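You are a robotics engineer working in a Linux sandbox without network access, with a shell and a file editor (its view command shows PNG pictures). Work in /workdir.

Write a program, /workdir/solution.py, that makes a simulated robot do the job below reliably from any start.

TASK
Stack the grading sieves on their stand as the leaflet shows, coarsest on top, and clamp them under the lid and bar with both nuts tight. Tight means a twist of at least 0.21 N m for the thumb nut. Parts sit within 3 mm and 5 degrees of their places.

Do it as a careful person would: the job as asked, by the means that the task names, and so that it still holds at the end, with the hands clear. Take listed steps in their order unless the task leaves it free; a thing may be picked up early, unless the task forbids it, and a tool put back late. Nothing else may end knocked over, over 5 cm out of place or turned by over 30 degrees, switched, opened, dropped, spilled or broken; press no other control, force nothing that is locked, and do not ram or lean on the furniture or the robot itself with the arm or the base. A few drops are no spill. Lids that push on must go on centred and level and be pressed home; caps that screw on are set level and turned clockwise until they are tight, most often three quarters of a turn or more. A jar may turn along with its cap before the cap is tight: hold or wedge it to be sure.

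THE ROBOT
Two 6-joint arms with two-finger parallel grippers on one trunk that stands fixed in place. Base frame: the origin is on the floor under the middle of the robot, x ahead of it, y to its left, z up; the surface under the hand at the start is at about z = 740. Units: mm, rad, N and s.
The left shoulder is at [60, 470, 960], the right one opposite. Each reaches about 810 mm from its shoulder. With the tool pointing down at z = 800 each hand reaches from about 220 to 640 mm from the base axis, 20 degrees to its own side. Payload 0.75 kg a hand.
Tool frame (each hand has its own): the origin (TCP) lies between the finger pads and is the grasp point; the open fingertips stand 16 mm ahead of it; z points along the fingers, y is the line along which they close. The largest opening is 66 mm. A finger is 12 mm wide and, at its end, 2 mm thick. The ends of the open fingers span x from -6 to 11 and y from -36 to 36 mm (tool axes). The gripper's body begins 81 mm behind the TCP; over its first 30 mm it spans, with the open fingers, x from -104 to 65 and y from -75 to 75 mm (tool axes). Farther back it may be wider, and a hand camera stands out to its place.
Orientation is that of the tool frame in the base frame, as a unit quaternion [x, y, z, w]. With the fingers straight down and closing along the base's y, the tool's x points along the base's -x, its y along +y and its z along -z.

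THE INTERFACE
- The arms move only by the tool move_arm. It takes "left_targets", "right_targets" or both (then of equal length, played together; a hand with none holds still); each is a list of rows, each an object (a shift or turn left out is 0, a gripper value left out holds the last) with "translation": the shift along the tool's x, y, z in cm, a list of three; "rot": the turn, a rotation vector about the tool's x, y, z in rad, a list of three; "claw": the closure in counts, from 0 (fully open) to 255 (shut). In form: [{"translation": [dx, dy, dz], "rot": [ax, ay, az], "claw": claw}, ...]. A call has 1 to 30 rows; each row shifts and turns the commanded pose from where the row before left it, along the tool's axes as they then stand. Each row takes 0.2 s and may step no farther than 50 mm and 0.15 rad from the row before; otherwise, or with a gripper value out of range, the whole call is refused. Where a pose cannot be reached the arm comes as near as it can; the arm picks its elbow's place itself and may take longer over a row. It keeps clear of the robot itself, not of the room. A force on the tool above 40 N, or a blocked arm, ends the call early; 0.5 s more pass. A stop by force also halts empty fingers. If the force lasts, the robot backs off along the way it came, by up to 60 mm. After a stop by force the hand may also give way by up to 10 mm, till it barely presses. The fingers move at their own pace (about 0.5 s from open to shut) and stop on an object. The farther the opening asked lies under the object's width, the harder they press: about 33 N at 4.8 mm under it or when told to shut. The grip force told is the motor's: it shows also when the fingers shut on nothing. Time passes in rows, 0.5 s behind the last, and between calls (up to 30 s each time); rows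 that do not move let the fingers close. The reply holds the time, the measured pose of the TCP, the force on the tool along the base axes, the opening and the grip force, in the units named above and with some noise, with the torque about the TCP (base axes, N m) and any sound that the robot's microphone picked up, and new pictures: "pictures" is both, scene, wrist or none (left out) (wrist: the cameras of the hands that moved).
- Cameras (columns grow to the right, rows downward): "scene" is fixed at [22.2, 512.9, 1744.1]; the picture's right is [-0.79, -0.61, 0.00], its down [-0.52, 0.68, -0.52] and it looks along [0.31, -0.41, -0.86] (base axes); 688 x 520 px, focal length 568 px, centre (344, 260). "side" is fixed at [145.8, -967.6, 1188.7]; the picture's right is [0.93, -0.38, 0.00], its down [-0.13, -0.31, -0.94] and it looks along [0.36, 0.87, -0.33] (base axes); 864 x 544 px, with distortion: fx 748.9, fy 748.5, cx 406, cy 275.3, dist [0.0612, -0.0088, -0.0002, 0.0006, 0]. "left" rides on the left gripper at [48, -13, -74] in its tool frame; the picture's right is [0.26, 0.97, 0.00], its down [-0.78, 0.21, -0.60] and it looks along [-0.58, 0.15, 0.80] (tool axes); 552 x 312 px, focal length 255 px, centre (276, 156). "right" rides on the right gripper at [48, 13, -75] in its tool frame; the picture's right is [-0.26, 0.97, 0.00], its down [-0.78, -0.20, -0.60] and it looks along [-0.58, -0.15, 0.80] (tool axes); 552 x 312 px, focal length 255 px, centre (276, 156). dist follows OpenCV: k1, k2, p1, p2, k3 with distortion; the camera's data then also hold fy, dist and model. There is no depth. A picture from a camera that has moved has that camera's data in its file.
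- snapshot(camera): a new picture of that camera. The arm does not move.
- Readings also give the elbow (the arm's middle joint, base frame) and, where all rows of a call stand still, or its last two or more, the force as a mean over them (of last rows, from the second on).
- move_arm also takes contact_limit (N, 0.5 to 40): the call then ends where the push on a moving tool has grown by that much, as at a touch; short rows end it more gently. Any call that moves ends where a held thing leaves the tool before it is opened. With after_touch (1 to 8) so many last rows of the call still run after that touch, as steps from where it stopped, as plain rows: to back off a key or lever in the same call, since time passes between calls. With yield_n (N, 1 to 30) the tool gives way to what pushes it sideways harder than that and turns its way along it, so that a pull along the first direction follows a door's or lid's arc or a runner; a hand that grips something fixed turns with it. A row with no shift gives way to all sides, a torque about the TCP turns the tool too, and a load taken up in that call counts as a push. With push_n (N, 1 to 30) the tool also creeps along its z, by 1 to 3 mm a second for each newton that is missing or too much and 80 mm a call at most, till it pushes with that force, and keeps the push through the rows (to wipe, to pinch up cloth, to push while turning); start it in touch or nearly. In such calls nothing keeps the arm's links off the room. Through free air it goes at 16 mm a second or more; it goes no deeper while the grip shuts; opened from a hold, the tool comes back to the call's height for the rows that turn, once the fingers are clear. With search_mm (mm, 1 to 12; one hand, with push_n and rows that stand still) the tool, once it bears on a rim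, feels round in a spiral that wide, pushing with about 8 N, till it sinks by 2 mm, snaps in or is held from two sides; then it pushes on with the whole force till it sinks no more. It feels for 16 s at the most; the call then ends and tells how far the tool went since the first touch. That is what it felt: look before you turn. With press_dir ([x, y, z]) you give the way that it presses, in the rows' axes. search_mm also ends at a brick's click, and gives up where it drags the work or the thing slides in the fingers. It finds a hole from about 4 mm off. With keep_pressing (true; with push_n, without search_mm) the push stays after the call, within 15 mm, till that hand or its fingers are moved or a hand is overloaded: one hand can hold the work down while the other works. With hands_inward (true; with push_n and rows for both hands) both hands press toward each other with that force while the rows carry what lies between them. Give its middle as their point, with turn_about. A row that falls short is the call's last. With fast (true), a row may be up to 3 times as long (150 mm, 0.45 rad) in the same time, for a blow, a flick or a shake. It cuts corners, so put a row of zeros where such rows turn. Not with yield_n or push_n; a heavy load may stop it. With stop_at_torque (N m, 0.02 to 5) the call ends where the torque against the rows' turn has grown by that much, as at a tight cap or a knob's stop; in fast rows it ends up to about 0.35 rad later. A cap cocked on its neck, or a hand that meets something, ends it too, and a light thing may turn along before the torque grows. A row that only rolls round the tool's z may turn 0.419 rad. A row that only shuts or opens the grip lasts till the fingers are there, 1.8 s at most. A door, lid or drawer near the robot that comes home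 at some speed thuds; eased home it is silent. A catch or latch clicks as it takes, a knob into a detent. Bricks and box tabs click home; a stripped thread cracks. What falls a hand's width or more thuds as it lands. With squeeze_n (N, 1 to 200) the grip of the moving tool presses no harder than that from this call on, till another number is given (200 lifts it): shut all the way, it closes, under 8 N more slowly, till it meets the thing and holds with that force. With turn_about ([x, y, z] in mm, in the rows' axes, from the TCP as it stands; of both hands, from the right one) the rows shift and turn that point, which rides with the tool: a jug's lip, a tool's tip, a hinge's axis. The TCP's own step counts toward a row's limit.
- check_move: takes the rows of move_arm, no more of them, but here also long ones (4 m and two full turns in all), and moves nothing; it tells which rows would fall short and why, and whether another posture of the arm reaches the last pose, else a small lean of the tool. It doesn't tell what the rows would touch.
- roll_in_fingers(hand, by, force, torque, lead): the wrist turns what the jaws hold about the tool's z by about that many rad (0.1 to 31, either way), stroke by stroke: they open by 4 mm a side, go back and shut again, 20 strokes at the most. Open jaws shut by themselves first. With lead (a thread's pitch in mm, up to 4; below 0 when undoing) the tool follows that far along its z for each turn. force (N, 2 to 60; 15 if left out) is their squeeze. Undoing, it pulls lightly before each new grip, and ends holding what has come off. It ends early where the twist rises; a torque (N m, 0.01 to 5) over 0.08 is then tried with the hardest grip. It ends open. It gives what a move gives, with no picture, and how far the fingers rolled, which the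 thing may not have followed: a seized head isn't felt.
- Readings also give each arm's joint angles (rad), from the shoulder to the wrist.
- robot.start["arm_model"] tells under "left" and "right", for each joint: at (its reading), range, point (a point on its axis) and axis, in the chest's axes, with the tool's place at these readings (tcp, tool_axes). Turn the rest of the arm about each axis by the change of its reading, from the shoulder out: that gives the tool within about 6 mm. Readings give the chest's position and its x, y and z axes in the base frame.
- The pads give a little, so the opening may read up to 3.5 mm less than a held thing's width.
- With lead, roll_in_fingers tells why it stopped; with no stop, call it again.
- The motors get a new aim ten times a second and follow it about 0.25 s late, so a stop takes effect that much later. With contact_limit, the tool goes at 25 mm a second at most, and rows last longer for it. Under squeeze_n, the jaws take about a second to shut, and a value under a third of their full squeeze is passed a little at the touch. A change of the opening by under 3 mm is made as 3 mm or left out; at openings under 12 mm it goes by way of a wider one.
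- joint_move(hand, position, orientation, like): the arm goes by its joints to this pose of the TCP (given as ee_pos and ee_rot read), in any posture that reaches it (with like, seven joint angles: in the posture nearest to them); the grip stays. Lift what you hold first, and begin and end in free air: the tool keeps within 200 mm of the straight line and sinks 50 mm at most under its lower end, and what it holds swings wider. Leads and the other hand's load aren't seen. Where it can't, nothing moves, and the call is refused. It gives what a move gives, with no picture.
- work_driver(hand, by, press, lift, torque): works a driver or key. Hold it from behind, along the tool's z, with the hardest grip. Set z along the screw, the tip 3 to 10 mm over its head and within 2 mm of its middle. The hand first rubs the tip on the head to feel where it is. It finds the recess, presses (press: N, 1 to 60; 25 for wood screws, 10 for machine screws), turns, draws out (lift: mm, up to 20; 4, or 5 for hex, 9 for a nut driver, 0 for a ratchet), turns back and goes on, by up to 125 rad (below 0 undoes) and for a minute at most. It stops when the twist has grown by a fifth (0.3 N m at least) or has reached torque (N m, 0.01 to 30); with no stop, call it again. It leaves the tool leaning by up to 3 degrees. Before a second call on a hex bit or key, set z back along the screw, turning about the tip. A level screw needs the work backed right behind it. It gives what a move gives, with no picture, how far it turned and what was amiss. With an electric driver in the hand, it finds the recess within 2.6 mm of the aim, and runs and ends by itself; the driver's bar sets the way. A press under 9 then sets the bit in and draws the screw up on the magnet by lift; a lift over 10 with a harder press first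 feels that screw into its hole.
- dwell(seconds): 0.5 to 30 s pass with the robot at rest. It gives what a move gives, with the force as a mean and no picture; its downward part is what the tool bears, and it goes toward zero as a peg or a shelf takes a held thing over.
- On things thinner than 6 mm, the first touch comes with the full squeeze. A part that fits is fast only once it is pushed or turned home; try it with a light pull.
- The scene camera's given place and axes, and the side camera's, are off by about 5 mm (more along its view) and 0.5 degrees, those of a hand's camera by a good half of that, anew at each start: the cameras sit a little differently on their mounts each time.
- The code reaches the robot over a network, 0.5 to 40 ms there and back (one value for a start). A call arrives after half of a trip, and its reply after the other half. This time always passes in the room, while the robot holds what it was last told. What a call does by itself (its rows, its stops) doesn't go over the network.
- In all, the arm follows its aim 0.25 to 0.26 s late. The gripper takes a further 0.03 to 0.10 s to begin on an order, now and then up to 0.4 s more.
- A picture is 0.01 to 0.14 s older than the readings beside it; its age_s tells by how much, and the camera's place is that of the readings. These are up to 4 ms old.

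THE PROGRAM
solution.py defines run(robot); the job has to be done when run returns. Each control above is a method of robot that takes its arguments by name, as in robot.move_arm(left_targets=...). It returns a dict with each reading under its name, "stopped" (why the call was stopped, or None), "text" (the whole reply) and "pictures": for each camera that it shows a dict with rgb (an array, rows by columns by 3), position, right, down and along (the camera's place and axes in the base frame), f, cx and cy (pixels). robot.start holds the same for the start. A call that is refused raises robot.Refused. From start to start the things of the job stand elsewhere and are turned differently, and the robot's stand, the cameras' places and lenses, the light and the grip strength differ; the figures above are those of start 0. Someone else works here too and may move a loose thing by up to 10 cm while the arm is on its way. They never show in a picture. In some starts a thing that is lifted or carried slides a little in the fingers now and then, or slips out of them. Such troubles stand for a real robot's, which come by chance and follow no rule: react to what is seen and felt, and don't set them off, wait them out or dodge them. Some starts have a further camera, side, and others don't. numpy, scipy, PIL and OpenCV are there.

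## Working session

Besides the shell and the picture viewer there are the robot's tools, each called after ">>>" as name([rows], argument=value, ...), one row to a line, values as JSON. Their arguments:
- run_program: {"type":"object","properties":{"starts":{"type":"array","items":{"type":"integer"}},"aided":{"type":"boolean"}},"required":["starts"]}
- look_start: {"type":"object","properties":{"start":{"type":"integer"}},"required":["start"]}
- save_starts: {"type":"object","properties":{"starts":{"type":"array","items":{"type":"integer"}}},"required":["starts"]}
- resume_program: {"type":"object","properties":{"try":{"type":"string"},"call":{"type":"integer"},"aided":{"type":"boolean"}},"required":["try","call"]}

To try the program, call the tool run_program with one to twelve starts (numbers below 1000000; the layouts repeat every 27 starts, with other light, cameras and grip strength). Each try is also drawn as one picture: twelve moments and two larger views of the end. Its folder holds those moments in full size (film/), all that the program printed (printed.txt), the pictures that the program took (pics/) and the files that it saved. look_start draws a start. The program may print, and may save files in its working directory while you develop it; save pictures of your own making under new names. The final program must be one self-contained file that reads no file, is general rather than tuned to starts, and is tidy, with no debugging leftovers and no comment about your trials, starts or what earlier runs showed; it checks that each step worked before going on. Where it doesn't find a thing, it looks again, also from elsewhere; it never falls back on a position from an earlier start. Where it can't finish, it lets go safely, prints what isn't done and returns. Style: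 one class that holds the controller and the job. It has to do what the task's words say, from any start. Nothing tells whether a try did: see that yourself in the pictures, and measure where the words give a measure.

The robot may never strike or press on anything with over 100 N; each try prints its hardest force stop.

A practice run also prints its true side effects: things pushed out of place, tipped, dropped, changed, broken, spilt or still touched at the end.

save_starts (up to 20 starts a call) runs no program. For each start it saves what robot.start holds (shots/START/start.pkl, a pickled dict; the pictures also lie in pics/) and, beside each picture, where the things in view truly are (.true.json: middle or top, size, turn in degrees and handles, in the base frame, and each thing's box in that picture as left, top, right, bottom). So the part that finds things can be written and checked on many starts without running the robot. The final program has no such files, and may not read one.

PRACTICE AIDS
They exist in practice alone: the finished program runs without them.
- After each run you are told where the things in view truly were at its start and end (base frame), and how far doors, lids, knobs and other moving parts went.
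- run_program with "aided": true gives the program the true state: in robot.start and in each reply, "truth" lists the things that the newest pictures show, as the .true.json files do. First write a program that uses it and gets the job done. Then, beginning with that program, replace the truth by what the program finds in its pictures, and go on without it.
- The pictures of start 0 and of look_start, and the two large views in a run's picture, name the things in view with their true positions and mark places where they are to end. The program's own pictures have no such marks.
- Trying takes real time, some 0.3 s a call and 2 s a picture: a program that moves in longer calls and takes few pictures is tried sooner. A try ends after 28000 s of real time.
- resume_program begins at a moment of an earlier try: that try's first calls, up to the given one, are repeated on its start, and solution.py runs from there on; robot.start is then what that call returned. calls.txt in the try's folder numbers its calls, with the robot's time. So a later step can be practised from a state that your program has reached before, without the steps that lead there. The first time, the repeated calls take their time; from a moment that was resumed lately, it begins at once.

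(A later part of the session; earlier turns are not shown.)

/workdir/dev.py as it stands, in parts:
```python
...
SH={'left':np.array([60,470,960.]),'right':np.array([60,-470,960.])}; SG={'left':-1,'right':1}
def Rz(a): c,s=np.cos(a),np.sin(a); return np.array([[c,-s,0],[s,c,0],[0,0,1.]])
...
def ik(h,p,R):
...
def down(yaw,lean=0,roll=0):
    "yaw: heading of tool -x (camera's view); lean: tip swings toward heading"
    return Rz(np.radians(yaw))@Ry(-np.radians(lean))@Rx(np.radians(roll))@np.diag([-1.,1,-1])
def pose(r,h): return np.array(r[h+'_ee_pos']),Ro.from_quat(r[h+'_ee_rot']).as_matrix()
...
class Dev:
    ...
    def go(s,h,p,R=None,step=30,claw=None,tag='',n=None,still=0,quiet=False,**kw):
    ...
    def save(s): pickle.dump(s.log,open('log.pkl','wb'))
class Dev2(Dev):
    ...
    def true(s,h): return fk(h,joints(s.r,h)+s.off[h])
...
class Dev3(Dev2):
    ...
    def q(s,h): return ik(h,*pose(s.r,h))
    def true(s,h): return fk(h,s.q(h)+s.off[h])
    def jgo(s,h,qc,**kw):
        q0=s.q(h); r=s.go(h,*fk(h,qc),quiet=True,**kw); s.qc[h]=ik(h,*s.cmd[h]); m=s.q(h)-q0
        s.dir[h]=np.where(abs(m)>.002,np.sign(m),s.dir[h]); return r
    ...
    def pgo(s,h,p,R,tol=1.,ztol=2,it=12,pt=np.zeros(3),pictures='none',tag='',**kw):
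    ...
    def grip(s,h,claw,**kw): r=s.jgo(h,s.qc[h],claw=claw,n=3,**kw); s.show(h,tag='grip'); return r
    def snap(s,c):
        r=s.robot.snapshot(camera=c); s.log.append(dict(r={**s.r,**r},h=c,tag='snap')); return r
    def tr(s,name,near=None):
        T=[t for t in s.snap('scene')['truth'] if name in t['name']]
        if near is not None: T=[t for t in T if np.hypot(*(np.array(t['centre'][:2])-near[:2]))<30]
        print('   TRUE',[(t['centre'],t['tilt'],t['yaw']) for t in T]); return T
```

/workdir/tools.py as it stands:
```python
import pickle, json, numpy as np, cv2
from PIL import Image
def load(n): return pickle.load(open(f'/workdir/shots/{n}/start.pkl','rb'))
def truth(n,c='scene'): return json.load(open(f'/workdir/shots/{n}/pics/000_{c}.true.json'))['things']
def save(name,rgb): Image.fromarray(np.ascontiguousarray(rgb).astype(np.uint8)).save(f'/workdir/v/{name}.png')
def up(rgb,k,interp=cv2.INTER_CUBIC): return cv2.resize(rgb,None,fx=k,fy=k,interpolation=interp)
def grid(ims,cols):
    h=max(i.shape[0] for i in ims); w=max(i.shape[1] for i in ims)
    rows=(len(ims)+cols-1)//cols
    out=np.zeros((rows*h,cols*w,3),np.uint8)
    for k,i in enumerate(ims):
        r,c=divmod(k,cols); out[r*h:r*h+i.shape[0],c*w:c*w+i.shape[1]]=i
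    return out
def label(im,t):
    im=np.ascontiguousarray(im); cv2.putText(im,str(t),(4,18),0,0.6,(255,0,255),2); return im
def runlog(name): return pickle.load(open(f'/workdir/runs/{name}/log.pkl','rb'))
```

```bash
cd /workdir; cat runs/009_start9/printed.txt | head -30; sed -n 90,117p runs/008_start9/calls.txt; tail -30 runs/008_start9/printed.txt | cut -c1-400
```

```text
grip 1 l [545.4 302.6 975.6] t 74.7 F [2.4, -0.5, 2.9] [0.0, 0.19, 0.01] w 43.0 0.1  
 it1 5 l [546.  302.6 978.5] t 81.9 err [-0.1  0.1  1.5] [ 0.1 -0.3 -0. ] F [-12.3, 4.5, -3.7] [-0.01, -0.21, -0.04] w 43.0 0.1  
grip 6 l [546.  302.3 978.4] t 83.2 F [-4.2, 1.7, 1.8] [0.03, 0.11, -0.05] w 30.6 26.0  
   2.1 [546.7 302.9 978.5] [-13.1, 4.8, 0.2] [-0.11, -0.22, 0.05] 30.6  
   1.4 [547.6 302.7 978.2] [-1.8, 0.5, -0.6] [0.15, 0.28, 0.07] 30.6  
   0.7 [548.4 302.1 978.2] [1.3, -0.3, -0.1] [-0.18, 0.11, 0.06] 30.6  
   0.0 [548.1 300.9 978.2] [4.3, -1.1, 0.1] [-0.05, 0.2, 0.01] 30.6  
   -0.7 [547.6 300.2 978.3] [-7.8, 3.1, -0.5] [-0.24, -0.23, 0.02] 30.6  
   -1.4 [547.  299.6 978. ] [-4.3, 1.7, 0.2] [-0.02, -0.17, 0.05] 30.6  
   -2.1 [546.2 300.2 977.5] [3.1, -2.0, 3.9] [-0.28, -0.08, 0.02] 30.4  
   -2.8 [546.  300.9 977.5] [2.8, -1.5, 4.8] [-0.02, 0.02, 0.07] 30.4  
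   TRUE [([546.0, 303.0, 965.0], 0, -81.0)]
grip 16 l [546.5 301.9 977.3] t 97.3 F [-1.0, -0.5, 1.3] [0.04, 0.19, -0.01] w 42.5 0.1  
 it2 20 l [545.5 302.6 976. ] t 100.7 err [-0.6  0.1 -0. ] [0.3 0.1 0.1] F [2.2, -1.0, 0.6] [0.01, 0.16, -0.01] w 42.5 0.0  
grip 21 l [545.8 301.3 975.8] t 102.0 F [-3.8, 1.0, -0.3] [-0.26, -0.2, -0.05] w 30.8 26.1  
   2.1 [545.8 301.3 975.8] [-0.1, -0.8, -0.3] [-0.29, -0.04, 0.07] 30.8  
   1.4 [545.8 301.3 975.9] [-6.6, 2.8, 0.0] [-0.31, -0.18, 0.05] 30.8  
   0.7 [545.8 301.2 975.7] [5.1, -1.8, 4.0] [-0.34, 0.11, 0.0] 30.8  
   0.0 [545.7 301.2 975.8] [1.1, -0.1, 1.0] [-0.4, -0.12, 0.04] 30.8  
   -0.7 [545.7 301.2 975.8] [2.6, 0.7, 0.8] [-0.39, -0.07, 0.01] 30.8  
   -1.4 [545.8 301.2 975.5] [12.7, -4.2, 7.7] [-0.29, 0.3, 0.0] 30.8  
   -2.1 [545.7 301.2 975.6] [7.2, -1.7, 4.1] [-0.33, 0.1, 0.02] 30.8  
   -2.8 [545.7 301.1 975.6] [5.8, -0.4, 3.1] [-0.38, 0.02, 0.05] 30.8  
   TRUE [([546.0, 303.0, 965.0], 0, -81.0)]
grip 31 l [544.  296.2 975.3] t 109.2 F [5.2, -1.3, 2.8] [-0.06, 0.06, -0.04] w 42.8 0.1  
 it11 45 l [542.2 301.9 976. ] t 119.5 err [-3.9 -0.6 -0. ] [-0. -1.  1.] F [10.7, -4.4, 1.9] [0.04, 0.0, -0.04] w 42.8 0.1  
grip 46 l [542.1 302.2 975.9] t 120.8 F [2.2, -0.3, -0.8] [-0.04, -0.22, -0.05] w 30.8 25.9  
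   2.1 [542.1 302.3 975.9] [11.2, -3.3, 1.7] [0.04, 0.14, 0.04] 30.8  
   1.4 [542.1 302.2 975.9] [3.5, -0.5, -0.6] [0.03, -0.02, -0.01] 30.8  
   0.7 [542.1 302.3 975.9] [8.1, -0.8, 0.7] [-0.02, 0.14, -0.03] 30.8  
90 68.8 s move_arm
91 69.5 s move_arm
92 69.5 s snapshot
93 69.6 s snapshot
94 70.7 s move_arm
95 71.4 s move_arm
96 71.5 s snapshot
97 71.5 s snapshot
98 72.6 s move_arm
99 73.3 s move_arm
100 73.3 s snapshot
101 73.4 s snapshot
102 74.5 s move_arm
103 75.2 s move_arm
104 75.3 s snapshot
105 75.3 s snapshot
106 107.1 s roll_in_fingers
107 107.1 s snapshot
108 107.1 s snapshot
109 107.2 s snapshot
110 172.8 s roll_in_fingers
111 172.8 s snapshot
112 172.9 s snapshot
113 172.9 s snapshot
114 220.3 s roll_in_fingers
115 220.3 s snapshot
116 220.3 s snapshot
117 220.3 s snapshot
 it1 61 l [460.1 458.6 768.5] t 48.4 err [ 0.1 -0.4  0.5] [ 0.5 -0.1 -0. ] F [0.2, 0.4, 3.6] [-0.05, 0.18, 0.08] w 55.4 0.0  
grip 62 l [460.1 458.9 768.1] t 49.7 F [0.3, 0.1, 2.0] [-0.07, -0.01, 0.07] w 29.9 25.8  
 it0 64 l [ 450.7  430.3 1011.2] t 52.8 err [ 0.7  0.3 -8.8] [-0.3  1.5 -0.1] F [-0.2, 0.7, -5.4] [0.07, -0.2, 0.0] w 29.9 26.5  
   TRUE [([450.0, 431.0, 999.0], 2, -119.0), ([331.0, 484.0, 756.0], 0, -90.0)]
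 it2 69 l [ 516.5  312.3 1015.1] t 56.5 err [ 0.3 -0.1  0.1] [-0.1  0.4  0.1] F [3.4, -1.4, -2.6] [0.04, -0.23, 0.01] w 29.9 25.7  
 it0 71 l [ 546.6  301.2 1016. ] t 58.2 err [ 0.5 -1.2  1. ] [-0.4  0.3  0. ] F [-14.7, 5.1, -6.1] [0.03, -0.2, 0.01] w 29.9 26.2  
 it6 79 l [545.6 302.8 994.8] t 64.2 err [-0.5  0.3  0.8] [-0.2  0.   0.5] F [12.9, -4.3, 1.8] [0.16, 0.06, -0.01] w 29.9 26.4  
   TRUE [([545.0, 304.0, 983.0], 1, -118.0)]
MARK 82
 it0 83 l [546.3 302.1 992.5] t 65.9 err [ 0.2 -0.3  3.5] [-0.2 -0.2  0.2] F [13.2, -3.9, 3.3] [0.06, 0.16, 0.02] w 29.9 26.3  
   TRUE [([546.0, 303.0, 981.0], 1, -118.0)]
 it0 87 l [546.5 302.3 985.3] t 67.8 err [ 0.4 -0.1  0.3] [-0.3 -0.2  0.2] F [9.0, -3.1, 1.6] [0.05, 0.09, 0.0] w 29.9 25.6  
   TRUE [([546.0, 303.0, 973.0], 1, -118.0)]
 it0 91 l [546.2 302.2 983.6] t 69.5 err [ 0.1 -0.2  2.6] [-0.2 -0.1 -0.2] F [11.5, -4.3, 2.8] [0.08, 0.18, 0.06] w 29.9 25.8  
   TRUE [([546.0, 303.0, 972.0], 1, -119.0)]
 it0 95 l [546.  302.  980.8] t 71.4 err [-0.1 -0.4  3.8] [-0.  -0.3 -0.3] F [4.5, -1.5, 3.4] [-0.05, 0.25, -0.01] w 29.9 26.0  
   TRUE [([546.0, 303.0, 969.0], 1, -119.0)]
 it0 99 l [546.4 301.7 977.9] t 73.3 err [ 0.2 -0.7  4.9] [-0.2 -0.9 -0.4] F [10.4, -3.8, 11.1] [-0.02, 0.27, 0.01] w 29.9 26.3  
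   TRUE [([546.0, 302.0, 966.0], 0, -119.0)]
 it0 103 l [546.4 301.8 977.8] t 75.2 err [ 0.2 -0.6  8.8] [-0.4 -1.2  0. ] F [3.1, -0.9, 13.3] [-0.02, 0.03, -0.01] w 29.9 26.0  
   TRUE [([546.0, 302.0, 966.0], 0, -118.0)]
['t: 107.1', 'fingers rolled: 2.496', 'strokes: 5', 'stopped: the arm has no room for the strokes'] the arm has no room for the strokes
 105 l [547.4 301.  976.7] t 107.1 F [9.4, -2.7, 3.4] [0.1, 0.24, -0.07] w 30.4 15.2 the arm has no room for the strokes 
   TRUE [([546.0, 302.0, 966.0], 0, 104.0)]
['t: 172.8', 'fingers rolled: 0.052', 'strokes: 3'] None
 108 l [546.8 301.3 966.3] t 172.8 F [8.0, -3.7, 1.7] [0.16, 0.15, 0.06] w 66.0 0.1  
   TRUE [([546.0, 303.0, 966.0], 0, 104.0)]
['t: 220.3', 'stopped: the force on the tool changed by as much as was asked; the commanded pose is now the measured one', 'fingers rolled: 2.793', 'strokes: 2'] the force on the tool changed by as much as was asked; the commanded pose is now the measured one
 111 l [546.  301.9 999.5] t 220.3 F [-6.3, 2.5, -5.1] [-0.06, -0.16, -0.03] w 66.0 0.1 the force on the tool changed by as much as was asked; the commanded pose is now the measured one 
   TRUE [([546.0, 303.0, 965.0], 0, -51.0)]
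```

View /workdir/runs/009_start9/film.png

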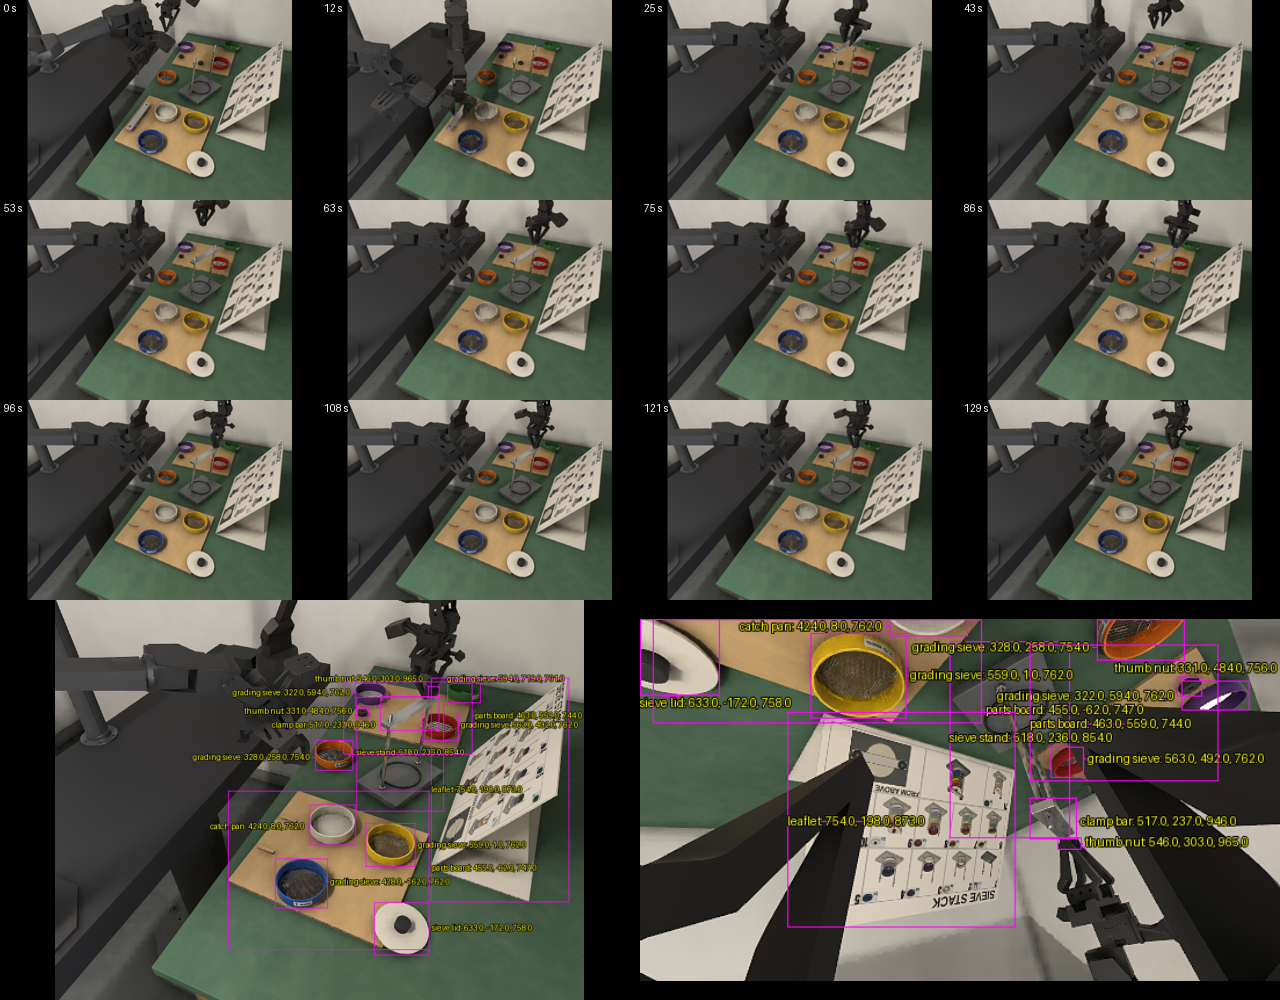

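```bash
cd /workdir; cat > solution.py <<'EOF'
import sys; sys.path.insert(0,'/workdir')
from dev import *
def run(robot):
    d=Dev3(robot); L='left'; d.off[L]=np.radians([-0.62,-0.23,0.56,1.99,-0.94,2.4])
    lg=pickle.load(open('/workdir/runs/008_start9/log.pkl','rb')); d.cmd[L]=lg[99]['cmd']; d.qc[L]=ik(L,*d.cmd[L])
    P=np.array([546.1,302.5,740])
    def roll(a,step=.4,still=0,**k):
        da=(a-d.qc[L][5])*SG[L]; n=int(np.ceil(abs(da)/step))
        r=robot.move_arm(left_targets=[{'rot':[0,0,da/n]}]*n+[{'rot':[0,0,0]}]*still,**k); d.r=r; d.log.append(dict(r=r,h=L,tag='roll'))
        d.cmd[L]=pose(r,L) if r['stopped'] else (d.cmd[L][0],d.cmd[L][1]@Rz(da)); d.qc[L]=ik(L,*d.cmd[L]); return r
    for k in range(9):
        d.grip(L,20); roll(2.8); d.grip(L,255)
        stop=False
        for a in [1.4,0,-1.4,-2.8]:
            r=roll(a,step=.2,stop_at_torque=0.25); print('  ',d.q(L)[5].round(2),d.true(L)[0].round(1),r['left_ft_force'],r['left_moment'],r['left_width'],r['stopped'] or '',r.get('sound',''))
            if r['stopped']: stop=True;break
        T=d.tr('nut',P)
        if stop: break
    print(r['text'])
    q0=d.qc[L][5]
    for k in range(1,14):
        r=roll(q0-.02*k,still=3); print(k,d.q(L)[5].round(3),r['left_moment'],r['left_width'],r['stopped'] or '',r.get('sound',''))
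    d.tr('nut',P); d.snap('left'); d.save()
EOF
```

```text
(no output)
```

>>> resume_program(try="008_start9", call=99, aided=true)

```text
start 9: the program ran to its end; ended at 186 s after 71 calls; force stops 0; side effects: sieve nut0 is still touched; picture: runs/010_start9/film.png
truly, at the start (base frame, mm): sieve stand middle [518.0, 236.0, 854.0], turned 67.0 degrees; catch pan middle [424.0, 8.0, 762.0], turned -93.0 degrees; grading sieve middle [322.0, 594.0, 762.0], turned 77.0 degrees; grading sieve middle [428.0, -162.0, 762.0], turned 28.0 degrees; grading sieve middle [594.0, 719.0, 761.0], turned 62.0 degrees; grading sieve middle [559.0, 1.0, 762.0], turned -93.0 degrees; grading sieve middle [328.0, 258.0, 754.0], turned -135.0 degrees; grading sieve middle [563.0, 492.0, 762.0], turned -90.0 degrees; sieve lid middle [633.0, -172.0, 758.0], turned 179.0 degrees; clamp bar middle [321.0, -55.0, 760.0], turned -93.0 degrees; thumb nut middle [460.0, 459.0, 756.0], turned -119.0 degrees; thumb nut middle [331.0, 484.0, 756.0], turned -90.0 degrees; parts board middle [455.0, -62.0, 747.0], turned -93.0 degrees
truly, at the end (base frame, mm): sieve stand middle [516.0, 239.0, 854.0], turned 69.0 degrees; catch pan middle [424.0, 8.0, 762.0], turned -93.0 degrees; grading sieve middle [322.0, 594.0, 762.0], turned 77.0 degrees; grading sieve middle [428.0, -162.0, 762.0], turned 28.0 degrees; grading sieve middle [594.0, 719.0, 761.0], turned 62.0 degrees; grading sieve middle [559.0, 1.0, 762.0], turned -93.0 degrees; grading sieve middle [328.0, 258.0, 754.0], turned -135.0 degrees; grading sieve middle [563.0, 492.0, 762.0], turned -90.0 degrees; sieve lid middle [633.0, -172.0, 758.0], turned 179.0 degrees; clamp bar middle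 [515.0, 239.0, 946.0], turned -111.0 degrees; thumb nut middle [541.0, 306.0, 959.0], turned -139.0 degrees; thumb nut middle [331.0, 484.0, 756.0], turned -90.0 degrees; leaflet middle [754.0, 198.0, 873.0], turned -92.0 degrees; parts board middle [455.0, -62.0, 747.0], turned -93.0 degrees; parts board middle [463.0, 559.0, 744.0], turned -90.0 degrees
3.5 968.3] t 142.7 F [-3.3, 0.4, -2.2] [-0.04, -0.22, 0.04] w 60.9 0.1  
grip 43 l [544.6 303.2 969.5] t 147.4 F [-6.9, 3.1, 1.0] [-0.16, -0.18, -0.01] w 30.1 25.7  
   1.41 [545.  303.4 969.2] [5.3, -2.2, 1.9] [0.12, 0.36, 0.04] 30.1  
   0.01 [545.1 303.  969.1] [-8.2, 3.5, -1.5] [-0.14, -0.17, 0.04] 30.1  
   -1.39 [545.  302.9 968.7] [11.4, -4.3, 5.8] [0.05, 0.36, 0.04] 30.1  
   -2.79 [544.6 303.4 968.5] [8.5, -2.4, 5.5] [0.16, 0.31, 0.03] 30.1  
   TRUE [([544.0, 305.0, 959.0], 0, 122.0)]
grip 49 l [544.6 303.4 968.8] t 156.5 F [-6.3, 2.5, -3.7] [-0.02, -0.22, 0.04] w 61.0 0.1  
grip 51 l [544.7 303.5 968.9] t 161.2 F [-4.4, 0.9, -1.0] [0.01, -0.33, 0.05] w 30.8 26.1  
   1.41 [544.9 303.5 968.6] [9.9, -4.0, 5.0] [0.12, 0.16, 0.03] 30.8  
   0.0 [544.8 303.5 968.4] [3.1, -1.5, 0.3] [0.1, 0.0, 0.06] 30.8  
   -1.39 [544.7 303.4 968.3] [4.2, -1.2, 0.8] [0.09, 0.26, 0.11] 30.8  
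   -2.3 [547.8 308.4 969. ] [0.1, 0.8, 0.6] [-0.05, 0.12, -0.15] 29.4 stopped in row 6 (left hand): the torque grew by the amount asked; the commanded pose is now the measured one 
   TRUE [([542.0, 306.0, 959.0], 0, -138.0)]
t: 169.1
left_ee_pos: [547.2, 310.1, 970.0]
left_ee_rot: [0.968, 0.251, 0.006, -0.021]
left_ft_force: [0.1, 0.8, 0.6]
left_moment: [-0.05, 0.12, -0.15]
left_width: 29.4
left_grip_force: 22.4
left_joint angles: [0.333, 0.585, 0.0, 1.012, -0.044, 1.557, -2.3]
left_elbow: [263.2, 399.1, 1177.0]
right_ee_pos: [378.5, -60.3, 1001.1]
right_ee_rot: [-0.444, 0.858, 0.121, 0.227]
right_ft_force: [-0.8, 0.1, 0.1]
right_moment: [0.0, 0.01, 0.01]
right_width: 66.0
right_grip_force: 0.1
right_joint angles: [0.897, 0.232, 0.0, 1.553, 0.049, 0.836, -0.082]
right_elbow: [139.1, -371.1, 1238.0]
left joints allow a turn about the tool's z of: [0.698, -5.236]
chest position: [0.2, 0.1, 959.9]
chest axes: [[1.0, 0.0, -0.0001], [0.0, 1.0, -0.0001], [0.0001, 0.0001, 1.0]]
stopped in row 6 (left hand): the torque grew by the amount asked; the commanded pose is now the measured one
1 -2.3 [-0.08, 0.22, 0.0] 29.2  
2 -2.31 [0.09, -0.24, 0.08] 29.2  
3 -2.323 [-0.06, 0.24, 0.11] 29.1  
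4 -2.348 [0.09, 0.13, 0.06] 28.7  
5 -2.375 [0.18, 0.11, 0.07] 28.6  
6 -2.383 [-0.11, -0.18, 0.09] 28.4  
7 -2.406 [-0.06, -0.16, 0.12] 28.2  
8 -2.418 [-0.06, -0.07, 0.16] 28.1  
9 -2.434 [-0.07, 0.15, 0.21] 28.1  
10 -2.455 [-0.08, -0.02, 0.25] 27.9  
11 -2.469 [0.0, 0.19, 0.28] 27.9  
12 -2.484 [0.0, 0.19, 0.29] 27.9  
13 -2.508 [0.0, 0.2, 0.31] 27.7  
   TRUE [([541.0, 306.0, 959.0], 0, -139.0)]
```

```bash
cd /workdir; grep -v "^grip" runs/010_start9/printed.txt | head -50
```

```text
   1.41 [547.1 304.1 974.7] [3.1, -0.2, 0.7] [0.01, 0.18, 0.07] 30.6  
   0.0 [546.7 301.7 974.9] [-1.8, 1.2, 0.0] [0.03, -0.19, 0.03] 30.4  
   -1.39 [546.  299.  973.9] [9.8, -5.0, 3.7] [0.02, 0.41, 0.04] 30.4  
   -2.8 [544.6 301.  973.3] [-0.2, -0.5, 3.3] [-0.07, -0.15, 0.06] 30.4  
   TRUE [([546.0, 303.0, 965.0], 0, -82.0)]
   1.41 [546.9 304.3 971.5] [1.8, 0.0, 0.1] [-0.03, 0.09, 0.1] 30.8  
   0.01 [546.3 301.8 971.8] [-4.3, 0.4, -1.0] [-0.26, 0.01, 0.05] 30.8  
   -1.39 [545.5 299.1 971. ] [8.0, -3.6, 1.7] [0.14, 0.32, 0.03] 30.8  
   -2.8 [544.2 301.  970.5] [-0.1, -0.3, -0.4] [0.05, 0.03, 0.03] 30.8  
   TRUE [([546.0, 303.0, 964.0], 0, -42.0)]
   1.41 [546.9 304.2 970.3] [3.1, -1.1, 0.2] [0.1, 0.12, 0.08] 30.3  
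   0.0 [547.1 302.5 969.6] [11.2, -3.2, 4.3] [-0.04, -0.1, 0.03] 30.3  
   -1.4 [544.8 301.2 969.3] [-3.7, 0.6, 0.5] [-0.03, -0.39, 0.0] 30.3  
   -2.79 [543.5 302.8 969.2] [0.3, -0.2, 3.0] [-0.05, -0.18, 0.05] 30.3  
   TRUE [([544.0, 304.0, 963.0], 0, 1.0)]
   1.41 [545.  303.7 969.8] [-7.0, 1.8, 0.1] [0.05, 0.04, 0.06] 30.6  
   0.0 [545.4 303.  969.6] [-9.1, 2.8, -1.5] [-0.08, -0.29, 0.09] 30.6  
   -1.39 [544.9 302.5 969.3] [-4.5, 1.5, -0.8] [-0.08, -0.17, 0.04] 30.6  
   -2.79 [544.6 303.1 969.1] [7.6, -4.3, 4.0] [0.1, 0.25, 0.05] 30.6  
   TRUE [([544.0, 305.0, 962.0], 0, 41.0)]
   1.41 [544.8 302.6 968.9] [-2.2, 0.9, -0.7] [0.14, 0.02, 0.03] 30.9  
   0.01 [544.5 303.1 968.8] [-1.1, -0.3, -0.4] [0.13, 0.15, 0.08] 30.9  
   -1.39 [545.2 303.8 968.3] [13.4, -3.9, 6.5] [0.07, 0.24, 0.01] 30.9  
   -2.8 [545.2 303.4 968.3] [-0.6, 0.2, -0.2] [0.29, 0.05, 0.08] 30.9  
   TRUE [([544.0, 305.0, 961.0], 0, 81.0)]
   1.41 [545.  303.4 969.2] [5.3, -2.2, 1.9] [0.12, 0.36, 0.04] 30.1  
   0.01 [545.1 303.  969.1] [-8.2, 3.5, -1.5] [-0.14, -0.17, 0.04] 30.1  
   -1.39 [545.  302.9 968.7] [11.4, -4.3, 5.8] [0.05, 0.36, 0.04] 30.1  
   -2.79 [544.6 303.4 968.5] [8.5, -2.4, 5.5] [0.16, 0.31, 0.03] 30.1  
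   TRUE [([544.0, 305.0, 959.0], 0, 122.0)]
   1.41 [544.9 303.5 968.6] [9.9, -4.0, 5.0] [0.12, 0.16, 0.03] 30.8  
   0.0 [544.8 303.5 968.4] [3.1, -1.5, 0.3] [0.1, 0.0, 0.06] 30.8  
   -1.39 [544.7 303.4 968.3] [4.2, -1.2, 0.8] [0.09, 0.26, 0.11] 30.8  
   -2.3 [547.8 308.4 969. ] [0.1, 0.8, 0.6] [-0.05, 0.12, -0.15] 29.4 stopped in row 6 (left hand): the torque grew by the amount asked; the commanded pose is now the measured one 
   TRUE [([542.0, 306.0, 959.0], 0, -138.0)]
t: 169.1
left_ee_pos: [547.2, 310.1, 970.0]
left_ee_rot: [0.968, 0.251, 0.006, -0.021]
left_ft_force: [0.1, 0.8, 0.6]
left_moment: [-0.05, 0.12, -0.15]
left_width: 29.4
left_grip_force: 22.4
left_joint angles: [0.333, 0.585, 0.0, 1.012, -0.044, 1.557, -2.3]
left_elbow: [263.2, 399.1, 1177.0]
right_ee_pos: [378.5, -60.3, 1001.1]
right_ee_rot: [-0.444, 0.858, 0.121, 0.227]
right_ft_force: [-0.8, 0.1, 0.1]
right_moment: [0.0, 0.01, 0.01]
right_width: 66.0
right_grip_force: 0.1
```

```bash
cd /workdir; tail -20 runs/010_start9/calls.txt | head -8; cat > solution.py <<'EOF'
import sys; sys.path.insert(0,'/workdir')
from dev import *
def run(robot):
    d=Dev3(robot); L='left'; d.off[L]=np.radians([-0.62,-0.23,0.56,1.99,-0.94,2.4])
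    P=np.array([543.1,305.5,740]); print([k for k in robot.start])
    def roll(a,step=.4,still=0,**k):
        da=(a-d.qc[L][5])*SG[L]; n=int(np.ceil(abs(da)/step))
        r=robot.move_arm(left_targets=[{'rot':[0,0,da/n]}]*n+[{'rot':[0,0,0]}]*still,**k); d.r=r; d.log.append(dict(r=r,h=L,tag='roll'))
        d.cmd[L]=pose(r,L) if r['stopped'] else (d.cmd[L][0],d.cmd[L][1]@Rz(da)); d.qc[L]=ik(L,*d.cmd[L]); return r
    for tq in [.35,.5,.8,1.5]:
        d.grip(L,20); roll(1.); R=d.true(L)[1]; yaw=np.degrees(np.arctan2(-R[1,0],-R[0,0])); T=d.tr('nut',P); d.pgo(L,[*T[0]['centre'][:2],970],down(yaw),tol=1,ztol=1.5,it=4); d.grip(L,255)
        r=roll(-.4,step=.05,stop_at_torque=tq); print(tq,d.q(L)[5].round(2),d.true(L)[0].round(1),r['left_ft_force'],r['left_moment'],r['left_width'],r['text'].split('chest axes')[1][60:])
        d.tr('nut',P); d.tr('stand')
    d.snap('left'); d.save()
EOF
```

```text
151 163.1 s move_arm
152 165.0 s move_arm
153 166.9 s move_arm
154 169.1 s move_arm
155 169.1 s snapshot
156 170.5 s move_arm
157 171.8 s move_arm
158 173.1 s move_arm
```

>>> resume_program(try="010_start9", call=154, aided=true)

```text
start 9: the program ran to its end; ended at 219 s after 41 calls; force stops 0; side effects: sieve nut0 is still touched; picture: runs/011_start9/film.png
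truly, at the start (base frame, mm): sieve stand middle [518.0, 236.0, 854.0], turned 67.0 degrees; catch pan middle [424.0, 8.0, 762.0], turned -93.0 degrees; grading sieve middle [322.0, 594.0, 762.0], turned 77.0 degrees; grading sieve middle [428.0, -162.0, 762.0], turned 28.0 degrees; grading sieve middle [594.0, 719.0, 761.0], turned 62.0 degrees; grading sieve middle [559.0, 1.0, 762.0], turned -93.0 degrees; grading sieve middle [328.0, 258.0, 754.0], turned -135.0 degrees; grading sieve middle [563.0, 492.0, 762.0], turned -90.0 degrees; sieve lid middle [633.0, -172.0, 758.0], turned 179.0 degrees; clamp bar middle [321.0, -55.0, 760.0], turned -93.0 degrees; thumb nut middle [460.0, 459.0, 756.0], turned -119.0 degrees; thumb nut middle [331.0, 484.0, 756.0], turned -90.0 degrees; parts board middle [455.0, -62.0, 747.0], turned -93.0 degrees
truly, at the end (base frame, mm): sieve stand middle [525.0, 243.0, 858.0], turned 64.0 degrees; catch pan middle [424.0, 8.0, 762.0], turned -93.0 degrees; grading sieve middle [322.0, 594.0, 762.0], turned 77.0 degrees; grading sieve middle [428.0, -162.0, 762.0], turned 28.0 degrees; grading sieve middle [594.0, 719.0, 761.0], turned 62.0 degrees; grading sieve middle [559.0, 1.0, 762.0], turned -93.0 degrees; grading sieve middle [328.0, 258.0, 754.0], turned -135.0 degrees; grading sieve middle [563.0, 492.0, 762.0], turned -90.0 degrees; sieve lid middle [633.0, -172.0, 758.0], turned 179.0 degrees; clamp bar middle [530.0, 240.0, 949.0], turned -116.0 degrees; thumb nut middle [564.0, 304.0, 962.0], turned -151.0 degrees; thumb nut middle [331.0, 484.0, 756.0], turned -90.0 degrees; parts board middle [455.0, -62.0, 747.0], turned -93.0 degrees; leaflet middle [754.0, 198.0, 873.0], turned -92.0 degrees; parts board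 middle [463.0, 559.0, 744.0], turned -90.0 degrees
ures', 'arm_model']
grip 1 l [546.9 305.  968.7] t 170.4 F [6.5, -2.3, 2.9] [0.11, 0.16, -0.02] w 61.4 0.0  
   TRUE [([542.0, 306.0, 959.0], 0, -138.0)]
 it2 6 l [542.2 305.7 970.5] t 175.3 err [ 0.2 -0.3  0.5] [-0.2 -0.7  0.2] F [15.3, -5.1, 1.8] [0.17, 0.18, -0.01] w 61.4 0.1  
grip 7 l [542.4 305.4 970.6] t 176.6 F [12.9, -4.5, -0.2] [0.24, 0.32, 0.07] w 29.9 26.1  
0.35 0.92 [542.5 304.9 970.7] [4.9, -1.2, 3.0] [0.12, 0.26, -0.14] 30.3 d in row 4 (left hand): the torque grew by the amount asked; the commanded pose is now the measured one
   TRUE [([542.0, 306.0, 959.0], 0, -140.0)]
   TRUE [([516.0, 239.0, 854.0], 0, 69.0)]
grip 11 l [542.5 304.9 970.6] t 179.4 F [4.9, -1.1, 1.1] [0.06, 0.15, -0.03] w 61.2 0.0  
   TRUE [([542.0, 306.0, 959.0], 0, -140.0)]
 it3 18 l [541.5 307.9 968.6] t 183.8 err [-0.5  1.9 -1.4] [ 0.2  0.2 -0. ] F [4.0, -1.3, -4.6] [-0.13, -0.2, -0.02] w 61.2 0.1  
grip 19 l [541.6 307.9 969.1] t 185.5 F [9.9, -3.3, 1.2] [-0.01, 0.17, 0.05] w 30.1 25.4  
0.5 -0.14 [538.7 308.5 971.5] [-0.8, 0.6, -1.5] [0.12, 0.19, 0.03] 0.0 , 1.0]]
stopped in row 25 (left hand): the held thing left the tool; the commanded pose is now the measured one
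   TRUE [([558.0, 303.0, 962.0], 3, -145.0)]
   TRUE [([524.0, 239.0, 858.0], 3, 67.0)]
grip 23 l [538.2 309.1 971.7] t 195.1 F [-1.0, -0.2, 0.1] [0.0, 0.22, 0.06] w 61.0 0.1  
   TRUE [([547.0, 310.0, 959.0], 0, -147.0)]
 it1 27 l [547.2 309.  970.9] t 197.7 err [ 0.2 -1.   0.9] [ 0.1 -0.7 -0.1] F [-8.5, 2.6, -1.3] [-0.05, 0.23, 0.02] w 61.0 0.0  
grip 28 l [548.1 308.8 970.4] t 199.4 F [1.6, -1.6, 4.7] [0.2, 0.38, 0.05] w 30.8 26.1  
0.8 -0.21 [547.8 307.6 972.3] [3.5, -0.7, 3.7] [-0.05, -0.21, 0.0] 0.0 
stopped in row 25 (left hand): the held thing left the tool; the commanded pose is now the measured one
   TRUE [([567.0, 301.0, 963.0], 5, -149.0)]
   TRUE [([527.0, 240.0, 859.0], 5, 65.0)]
grip 32 l [547.6 308.1 972.3] t 208.5 F [-2.1, 0.9, 0.0] [0.03, 0.22, 0.03] w 60.9 0.1  
   TRUE [([548.0, 310.0, 959.0], 0, -149.0)]
 it1 36 l [548.  309.7 970.3] t 211.6 err [-0.  -0.3  0.3] [ 0.1 -0.2 -0.3] F [-8.6, 3.3, -1.2] [-0.07, -0.14, 0.03] w 60.9 0.0  
grip 37 l [548.7 308.4 970. ] t 213.1 F [1.5, -0.2, 2.5] [0.02, 0.33, 0.02] w 30.8 26.3  
1.5 -0.25 [544.8 311.  971.1] [3.6, -1.3, 3.9] [-0.08, -0.25, -0.02] 0.0 
stopped in row 26 (left hand): the held thing left the tool; the commanded pose is now the measured one
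   TRUE [([564.0, 304.0, 962.0], 4, -151.0)]
   TRUE [([525.0, 243.0, 858.0], 4, 64.0)]
```

```bash
cd /workdir
cat > t5.py <<'EOF'
from dev import *
from tools import *
for n in range(27):
    T={}
    for c in ['scene','side','left','right']:
        for t in truth(n,c): T[(t['name'],tuple(t['centre']))]=t
    T=list(T.values()); st=[t for t in T if t['name']=='sieve stand'][0]; B=sorted([t for t in T if t['name']=='parts board'],key=lambda t:-t['centre'][1]); lf=[t for t in T if t['name']=='leaflet'][0]
    c=np.array(st['centre'][:2]); a=np.radians(st['yaw']); u=np.array([np.cos(a),np.sin(a)])*72
    dl=[np.linalg.norm(c+k*u-SH['left'][:2]) for k in (1,-1)]; dr=[np.linalg.norm(c+k*u-SH['right'][:2]) for k in (1,-1)]
    gap=[(t['name'].split()[-1],[int(v) for v in t['centre'][:2]]) for t in T if t['name'] not in('parts board','sieve stand','leaflet') and B[1]['centre'][1]+100<t['centre'][1]<B[0]['centre'][1]-100]
    print(n,c.astype(int),int(st['yaw']),'L',np.int32(dl),'R',np.int32(dr),'boards',[(*map(int,b['centre'][:2]),int(b['yaw'])) for b in B],'leaf',np.int32(lf['centre'][:2]),gap)
EOF
python3 t5.py
```

```text
Traceback (most recent call last):
  File "/workdir/t5.py", line 7, in <module>
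    T=list(T.values()); st=[t for t in T if t['name']=='sieve stand'][0]; B=sorted([t for t in T if t['name']=='parts board'],key=lambda t:-t['centre'][1]); lf=[t for t in T if t['name']=='leaflet'][0]
                                                                                                                                                                ~~~~~~~~~~~~~~~~~~~~~~~~~~~~~~~~~~~~~~^^^
IndexError: list index out of range
```

```bash
cd /workdir; sed -i "s/lf=\[t for t in T if t\['name'\]=='leaflet'\]\[0\]/lf=([t for t in T if t['name']=='leaflet']+[dict(centre=[0,0])])[0]/" t5.py; python3 t5.py; python3 -c "
from tools import *
print(truth(0)[:3])"
```

```text
0 [564  32] -87 L [719 619] R [665 761] boards [(502, 327, -89), (494, -302, -88)] leaf [0 0] [('sieve', [403, -69]), ('nut', [443, 108]), ('nut', [428, 38])]
1 [552  23] -80 L [723 609] R [657 740] boards [(452, 342, -86), (466, -277, -91)] leaf [0 0] [('sieve', [327, 103]), ('sieve', [401, -32]), ('nut', [293, -26])]
2 [516  18] -90 L [694 593] R [617 722] boards [(458, 309, -88), (460, -296, -89)] leaf [0 0] [('pan', [351, -121]), ('sieve', [506, -177]), ('sieve', [570, 189]), ('nut', [374, 58]), ('nut', [357, 7])]
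3 [446 -24] -167 L [600 660] R [533 649] boards [(391, 321, -91), (416, -282, -90)] leaf [696  18] [('nut', [346, 106]), ('nut', [524, 99])]
[{'name': 'sieve stand', 'centre': [564.0, 32.0, 854.0], 'size': [190.0, 130.0, 229.0], 'yaw': -87.0, 'tilt': 0, 'foot_top_z': [740.0, 969.0], 'box': [224, 116, 325, 258]}, {'name': 'catch pan', 'centre': [457.0, -235.0, 762.0], 'size': [98.0, 98.0, 29.0], 'yaw': -88.0, 'tilt': 0, 'foot_top_z': [748.0, 777.0], 'box': [368, 136, 411, 176]}, {'name': 'grading sieve', 'centre': [368.0, 417.0, 762.0], 'size': [98.0, 98.0, 29.0], 'yaw': -130.0, 'tilt': 0, 'foot_top_z': [748.0, 777.0], 'box': [185, 374, 245, 434]}]Traceback (most recent call last):
  File "/workdir/t5.py", line 10, in <module>
    gap=[(t['name'].split()[-1],[int(v) for v in t['centre'][:2]]) for t in T if t['name'] not in('parts board','sieve stand','leaflet') and B[1]['centre'][1]+100<t['centre'][1]<B[0]['centre'][1]-100]
                                                                                                                                             ~^^^
IndexError: list index out of range
```

```bash
cd /workdir; cat > t5.py <<'EOF'
from dev import *
from tools import *
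def allthings(n):
    T={}
    for c in ['scene','side','left','right']:
        for t in truth(n,c): T[(t['name'],tuple(t['centre']))]=t
    return list(T.values())
if __name__=='__main__':
  for n in range(27):
    T=allthings(n); st=[t for t in T if t['name']=='sieve stand'][0]; B=sorted([t for t in T if t['name']=='parts board'],key=lambda t:-t['centre'][1]); lf=([t for t in T if t['name']=='leaflet']+[dict(centre=[0,0])])[0]
    c=np.array(st['centre'][:2]); a=np.radians(st['yaw']); u=np.array([np.cos(a),np.sin(a)])*72
    dl=[np.linalg.norm(c+k*u-SH['left'][:2]) for k in (1,-1)]; dr=[np.linalg.norm(c+k*u-SH['right'][:2]) for k in (1,-1)]
    gap=[(t['name'].split()[-1],*[int(v) for v in t['centre'][:2]]) for t in T if t['name'] not in('parts board','sieve stand','leaflet') and t['foot_top_z'][0]<746]
    print(n,c.astype(int),int(st['yaw']),'L',np.int32(dl),'R',np.int32(dr),[(*map(int,b['centre'][:2]),) for b in B],np.int32(lf['centre'][:2]),*gap,len(T))
EOF
python3 t5.py | tr -d "'"
```

```text
0 [564  32] -87 L [719 619] R [665 761] [(502, 327), (494, -302)] [0 0] (sieve, 403, -69) (nut, 443, 108) (nut, 428, 38) 14
1 [552  23] -80 L [723 609] R [657 740] [(452, 342), (466, -277)] [0 0] (sieve, 327, 103) (sieve, 401, -32) (nut, 293, -26) 14
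2 [516  18] -90 L [694 593] R [617 722] [(458, 309), (460, -296)] [0 0] (pan, 351, -121) (sieve, 630, 417) (nut, 374, 58) (nut, 357, 7) 14
3 [446 -24] -167 L [600 660] R [533 649] [(391, 321), (416, -282)] [696  18] (sieve, 397, -451) (lid, 591, -374) (nut, 346, 106) (nut, 524, 99) 15
4 [481  27] -8 L [669 556] R [692 615] [(447, -258)] [0 0] (lid, 639, -334) (nut, 315, 86) 13
5 [551  49] 1 L [702 594] R [766 666] [(509, -288)] [0 0] (sieve, 694, 419) (sieve, 362, 72) (nut, 327, 203) (nut, 341, 423) 13
6 [544  45] -89 L [694 598] R [657 759] [(460, 330), (448, -268)] [746  18] (pan, 338, 64) (sieve, 403, 482) (sieve, 606, 491) (nut, 277, 182) (nut, 440, -28) 15
7 [647 113] -98 L [718 661] R [771 885] [(561, -186)] [0 0] (pan, 446, -11) (sieve, 451, 580) (sieve, 429, 251) (lid, 736, -293) (nut, 392, 159) (nut, 525, 116) 13
8 [505  -8] -91 L [706 603] R [590 695] [(466, 318), (466, -282)] [751  11] (pan, 352, -41) (sieve, 404, 472) (sieve, 649, 368) (nut, 392, 78) 15
9 [518 236] 67 L [514 524] R [912 770] [(455, -62)] [0 0] (sieve, 594, 719) (sieve, 328, 258) (lid, 633, -172) 13
10 [484  23] -133 L [624 615] R [578 722] [(464, 330), (446, -283)] [746  18] (sieve, 507, 487) (nut, 298, 39) (nut, 288, 254) 15
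11 [557 110] -79 L [668 563] R [721 810] [(504, -197)] [0 0] (sieve, 395, 112) 13
12 [523 103] -17 L [658 524] R [766 712] [(466, 368), (459, -230)] [750  77] (pan, 326, 25) (lid, 645, -324) (nut, 291, 432) (nut, 347, 136) 15
13 [482  40] -90 L [655 553] R [608 718] [(456, 334), (454, -275)] [0 0] (sieve, 339, 94) (nut, 344, -67) 14
14 [583 140] -99 L [650 593] R [743 865] [(496, -138)] [0 0] (lid, 676, -220) (nut, 448, 159) (nut, 352, 195) 13
15 [510 100] -21 L [651 514] R [750 708] [(442, -167)] [0 0] (sieve, 590, 610) (nut, 348, 202) 13
16 [527 204] -115 L [548 536] R [749 891] [(462, -113)] [0 0] (pan, 349, 181) (sieve, 416, -266) (nut, 381, 274) 13
17 [517  30] -173 L [591 682] R [624 733] [(458, -229)] [0 0] (pan, 330, -12) (nut, 269, 153) (nut, 329, 167) 13
18 [544 173] 3 L [628 510] R [852 760] [(506, 497), (497, -154)] [0 0] (pan, 370, 66) (sieve, 618, 666) (nut, 366, 262) (nut, 389, 202) 14
19 [536  28] -34 L [720 578] R [704 680] [(507, -274)] [0 0] (lid, 667, -420) (nut, 366, 79) 13
20 [519  -6] -80 L [722 602] R [613 696] [(438, 340), (449, -297)] [0 0] (sieve, 352, -30) (nut, 397, 98) 14
21 [538   1] -85 L [725 616] R [627 719] [(446, 344), (458, -305)] [749 -26] (pan, 359, -64) (nut, 363, 48) 15
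22 [537  14] -106 L [696 629] R [617 743] [(440, 339), (448, -305)] [0 0] (pan, 355, -64) (sieve, 393, 494) (lid, 582, -467) (nut, 390, 26) 14
23 [519  13] -85 L [704 594] R [620 716] [(460, 335), (461, -307)] [746  18] (sieve, 638, 449) (sieve, 342, 1) (sieve, 368, 156) (nut, 518, 162) 15
24 [533 202] -87 L [585 508] R [766 879] [(456, 542), (453, -125)] [754 200] (sieve, 346, 208) (nut, 476, 345) 15
25 [540  53] -154 L [611 667] R [643 777] [(508, -266)] [0 0] (sieve, 696, 456) (nut, 314, 362) (nut, 379, 89) 13
26 [522   9] -89 L [706 603] R [616 718] [(457, -289)] [0 0] (nut, 324, 80) 13
```

```bash
cd /workdir
cat > solution.py <<'EOF'
import sys,time; sys.path.insert(0,'/workdir')
from dev import *
def run(robot):
    d=Dev3(robot); H='right'
    d.go(H,[330,-520,1000],down(67.5))
    d.snap('side'); d.grip(H,255); d.snap('side')
    d.go(H,[330,-520,1000],down(-22.5)); d.snap('side'); d.grip(H,0); d.snap('side')
    d.go(H,[330,-520,1150],down(-22.5,0,0)); 
    for R in [down(-22.5,0,-60)]:
        if d.go(H,[300,-600,1100],R): d.snap('side')
    d.save()
EOF
```

```text
(no output)
```

>>> run_program(starts=[0])

```text
start 0: the program crashed; ended at 3 s after 3 calls; force stops 0; side effects: none; picture: runs/012_start0/film.png
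truly, at the start (base frame, mm): sieve stand middle [564.0, 32.0, 854.0], turned -87.0 degrees; catch pan middle [457.0, -235.0, 762.0], turned -88.0 degrees; grading sieve middle [368.0, 417.0, 762.0], turned -130.0 degrees; grading sieve middle [461.0, -371.0, 762.0], turned -88.0 degrees; grading sieve middle [648.0, 413.0, 762.0], turned 162.0 degrees; grading sieve middle [403.0, -69.0, 754.0], turned -35.0 degrees; grading sieve middle [468.0, 258.0, 762.0], turned -89.0 degrees; grading sieve middle [603.0, 260.0, 762.0], turned -89.0 degrees; sieve lid middle [646.0, -412.0, 760.0], turned 40.0 degrees; clamp bar middle [359.0, -306.0, 760.0], turned -88.0 degrees; thumb nut middle [443.0, 108.0, 748.0], turned -97.0 degrees; thumb nut middle [428.0, 38.0, 748.0], turned -37.0 degrees; parts board middle [494.0, -302.0, 747.0], turned -88.0 degrees; parts board middle [502.0, 327.0, 744.0], turned -89.0 degrees
truly, at the end (base frame, mm): sieve stand middle [564.0, 32.0, 854.0], turned -87.0 degrees; catch pan middle [457.0, -235.0, 762.0], turned -88.0 degrees; grading sieve middle [368.0, 417.0, 762.0], turned -130.0 degrees; grading sieve middle [461.0, -371.0, 762.0], turned -88.0 degrees; grading sieve middle [648.0, 413.0, 762.0], turned 162.0 degrees; grading sieve middle [403.0, -69.0, 754.0], turned -35.0 degrees; grading sieve middle [468.0, 258.0, 762.0], turned -89.0 degrees; grading sieve middle [603.0, 260.0, 762.0], turned -89.0 degrees; sieve lid middle [646.0, -412.0, 760.0], turned 40.0 degrees; clamp bar middle [359.0, -306.0, 760.0], turned -88.0 degrees; thumb nut middle [443.0, 108.0, 748.0], turned -97.0 degrees; thumb nut middle [428.0, 38.0, 748.0], turned -37.0 degrees; parts board middle [502.0, 327.0, 744.0], turned -89.0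 degrees; parts board middle [494.0, -302.0, 747.0], turned -88.0 degrees
 r [ 330. -520. 1000.] t 2.8 err [0.3 0.2 1.2] [ 0.6  -0.29 -0.09] F [1.9, -0.1, 2.5] [-0.02, 0.26, 0.03] w 66.0 0.1  
Traceback (most recent call last):
  File "solution.py", line 6, in run
    d.snap('side'); d.grip(H,255); d.snap('side')
                    ~~~~~~^^^^^^^
  File "/workdir/dev.py", line 107, in grip
    def grip(s,h,claw,**kw): r=s.jgo(h,s.qc[h],claw=claw,n=3,**kw); s.show(h,tag='grip'); return r
                               ~~~~~^^^^^^^^^^^^^^^^^^^^^^^^^^^^^^
  File "/workdir/dev.py", line 83, in jgo
    q0=s.q(h); r=s.go(h,*fk(h,qc),quiet=True,**kw); s.qc[h]=ik(h,*s.cmd[h]); m=s.q(h)-q0
                 ~~~~^^^^^^^^^^^^^^^^^^^^^^^^^^^^^
  File "/workdir/dev.py", line 51, in go
    r=s.robot.move_arm(**{h+'_targets':rows},**kw); s.r=r
Refused: row 1 steps farther than a row can; nothing moved
```

```bash
cd /workdir; cat > solution.py <<'EOF'
import sys,time; sys.path.insert(0,'/workdir')
from dev import *
def run(robot):
    d=Dev3(robot); H='right'
    g=lambda p,R: d.jgo(H,ik(H,np.array(p,float),R))
    g([330,-520,1000],down(67.5))
    d.snap('side'); d.grip(H,255); d.snap('side')
    g([330,-520,1000],down(-22.5)); d.snap('side'); d.grip(H,0); d.snap('side')
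    d.save()
EOF
```

```text
(no output)
```

>>> run_program(starts=[0], aided=true)

```text
start 0: the program ran to its end; ended at 9 s after 8 calls; force stops 0; side effects: none; picture: runs/013_start0/film.png
truly, at the start (base frame, mm): sieve stand middle [564.0, 32.0, 854.0], turned -87.0 degrees; catch pan middle [457.0, -235.0, 762.0], turned -88.0 degrees; grading sieve middle [368.0, 417.0, 762.0], turned -130.0 degrees; grading sieve middle [461.0, -371.0, 762.0], turned -88.0 degrees; grading sieve middle [648.0, 413.0, 762.0], turned 162.0 degrees; grading sieve middle [403.0, -69.0, 754.0], turned -35.0 degrees; grading sieve middle [468.0, 258.0, 762.0], turned -89.0 degrees; grading sieve middle [603.0, 260.0, 762.0], turned -89.0 degrees; sieve lid middle [646.0, -412.0, 760.0], turned 40.0 degrees; clamp bar middle [359.0, -306.0, 760.0], turned -88.0 degrees; thumb nut middle [443.0, 108.0, 748.0], turned -97.0 degrees; thumb nut middle [428.0, 38.0, 748.0], turned -37.0 degrees; parts board middle [494.0, -302.0, 747.0], turned -88.0 degrees; parts board middle [502.0, 327.0, 744.0], turned -89.0 degrees
truly, at the end (base frame, mm): sieve stand middle [564.0, 32.0, 854.0], turned -87.0 degrees; catch pan middle [457.0, -235.0, 762.0], turned -88.0 degrees; grading sieve middle [368.0, 417.0, 762.0], turned -130.0 degrees; grading sieve middle [461.0, -371.0, 762.0], turned -88.0 degrees; grading sieve middle [648.0, 413.0, 762.0], turned 162.0 degrees; grading sieve middle [403.0, -69.0, 754.0], turned -35.0 degrees; grading sieve middle [468.0, 258.0, 762.0], turned -89.0 degrees; grading sieve middle [603.0, 260.0, 762.0], turned -89.0 degrees; sieve lid middle [646.0, -412.0, 760.0], turned 40.0 degrees; clamp bar middle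 [359.0, -306.0, 760.0], turned -88.0 degrees; thumb nut middle [443.0, 108.0, 748.0], turned -97.0 degrees; thumb nut middle [428.0, 38.0, 748.0], turned -37.0 degrees; parts board middle [502.0, 327.0, 744.0], turned -89.0 degrees; parts board middle [494.0, -302.0, 747.0], turned -88.0 degrees
grip 3 r [ 330.3 -519.8 1000.5] t 4.3 F [1.8, -0.2, 2.3] [0.07, 0.24, 0.03] w 0.0 25.4  
grip 7 r [ 329.7 -519.6  999.1] t 8.8 F [2.4, -0.6, 0.4] [-0.05, -0.12, -0.04] w 66.0 0.0
```

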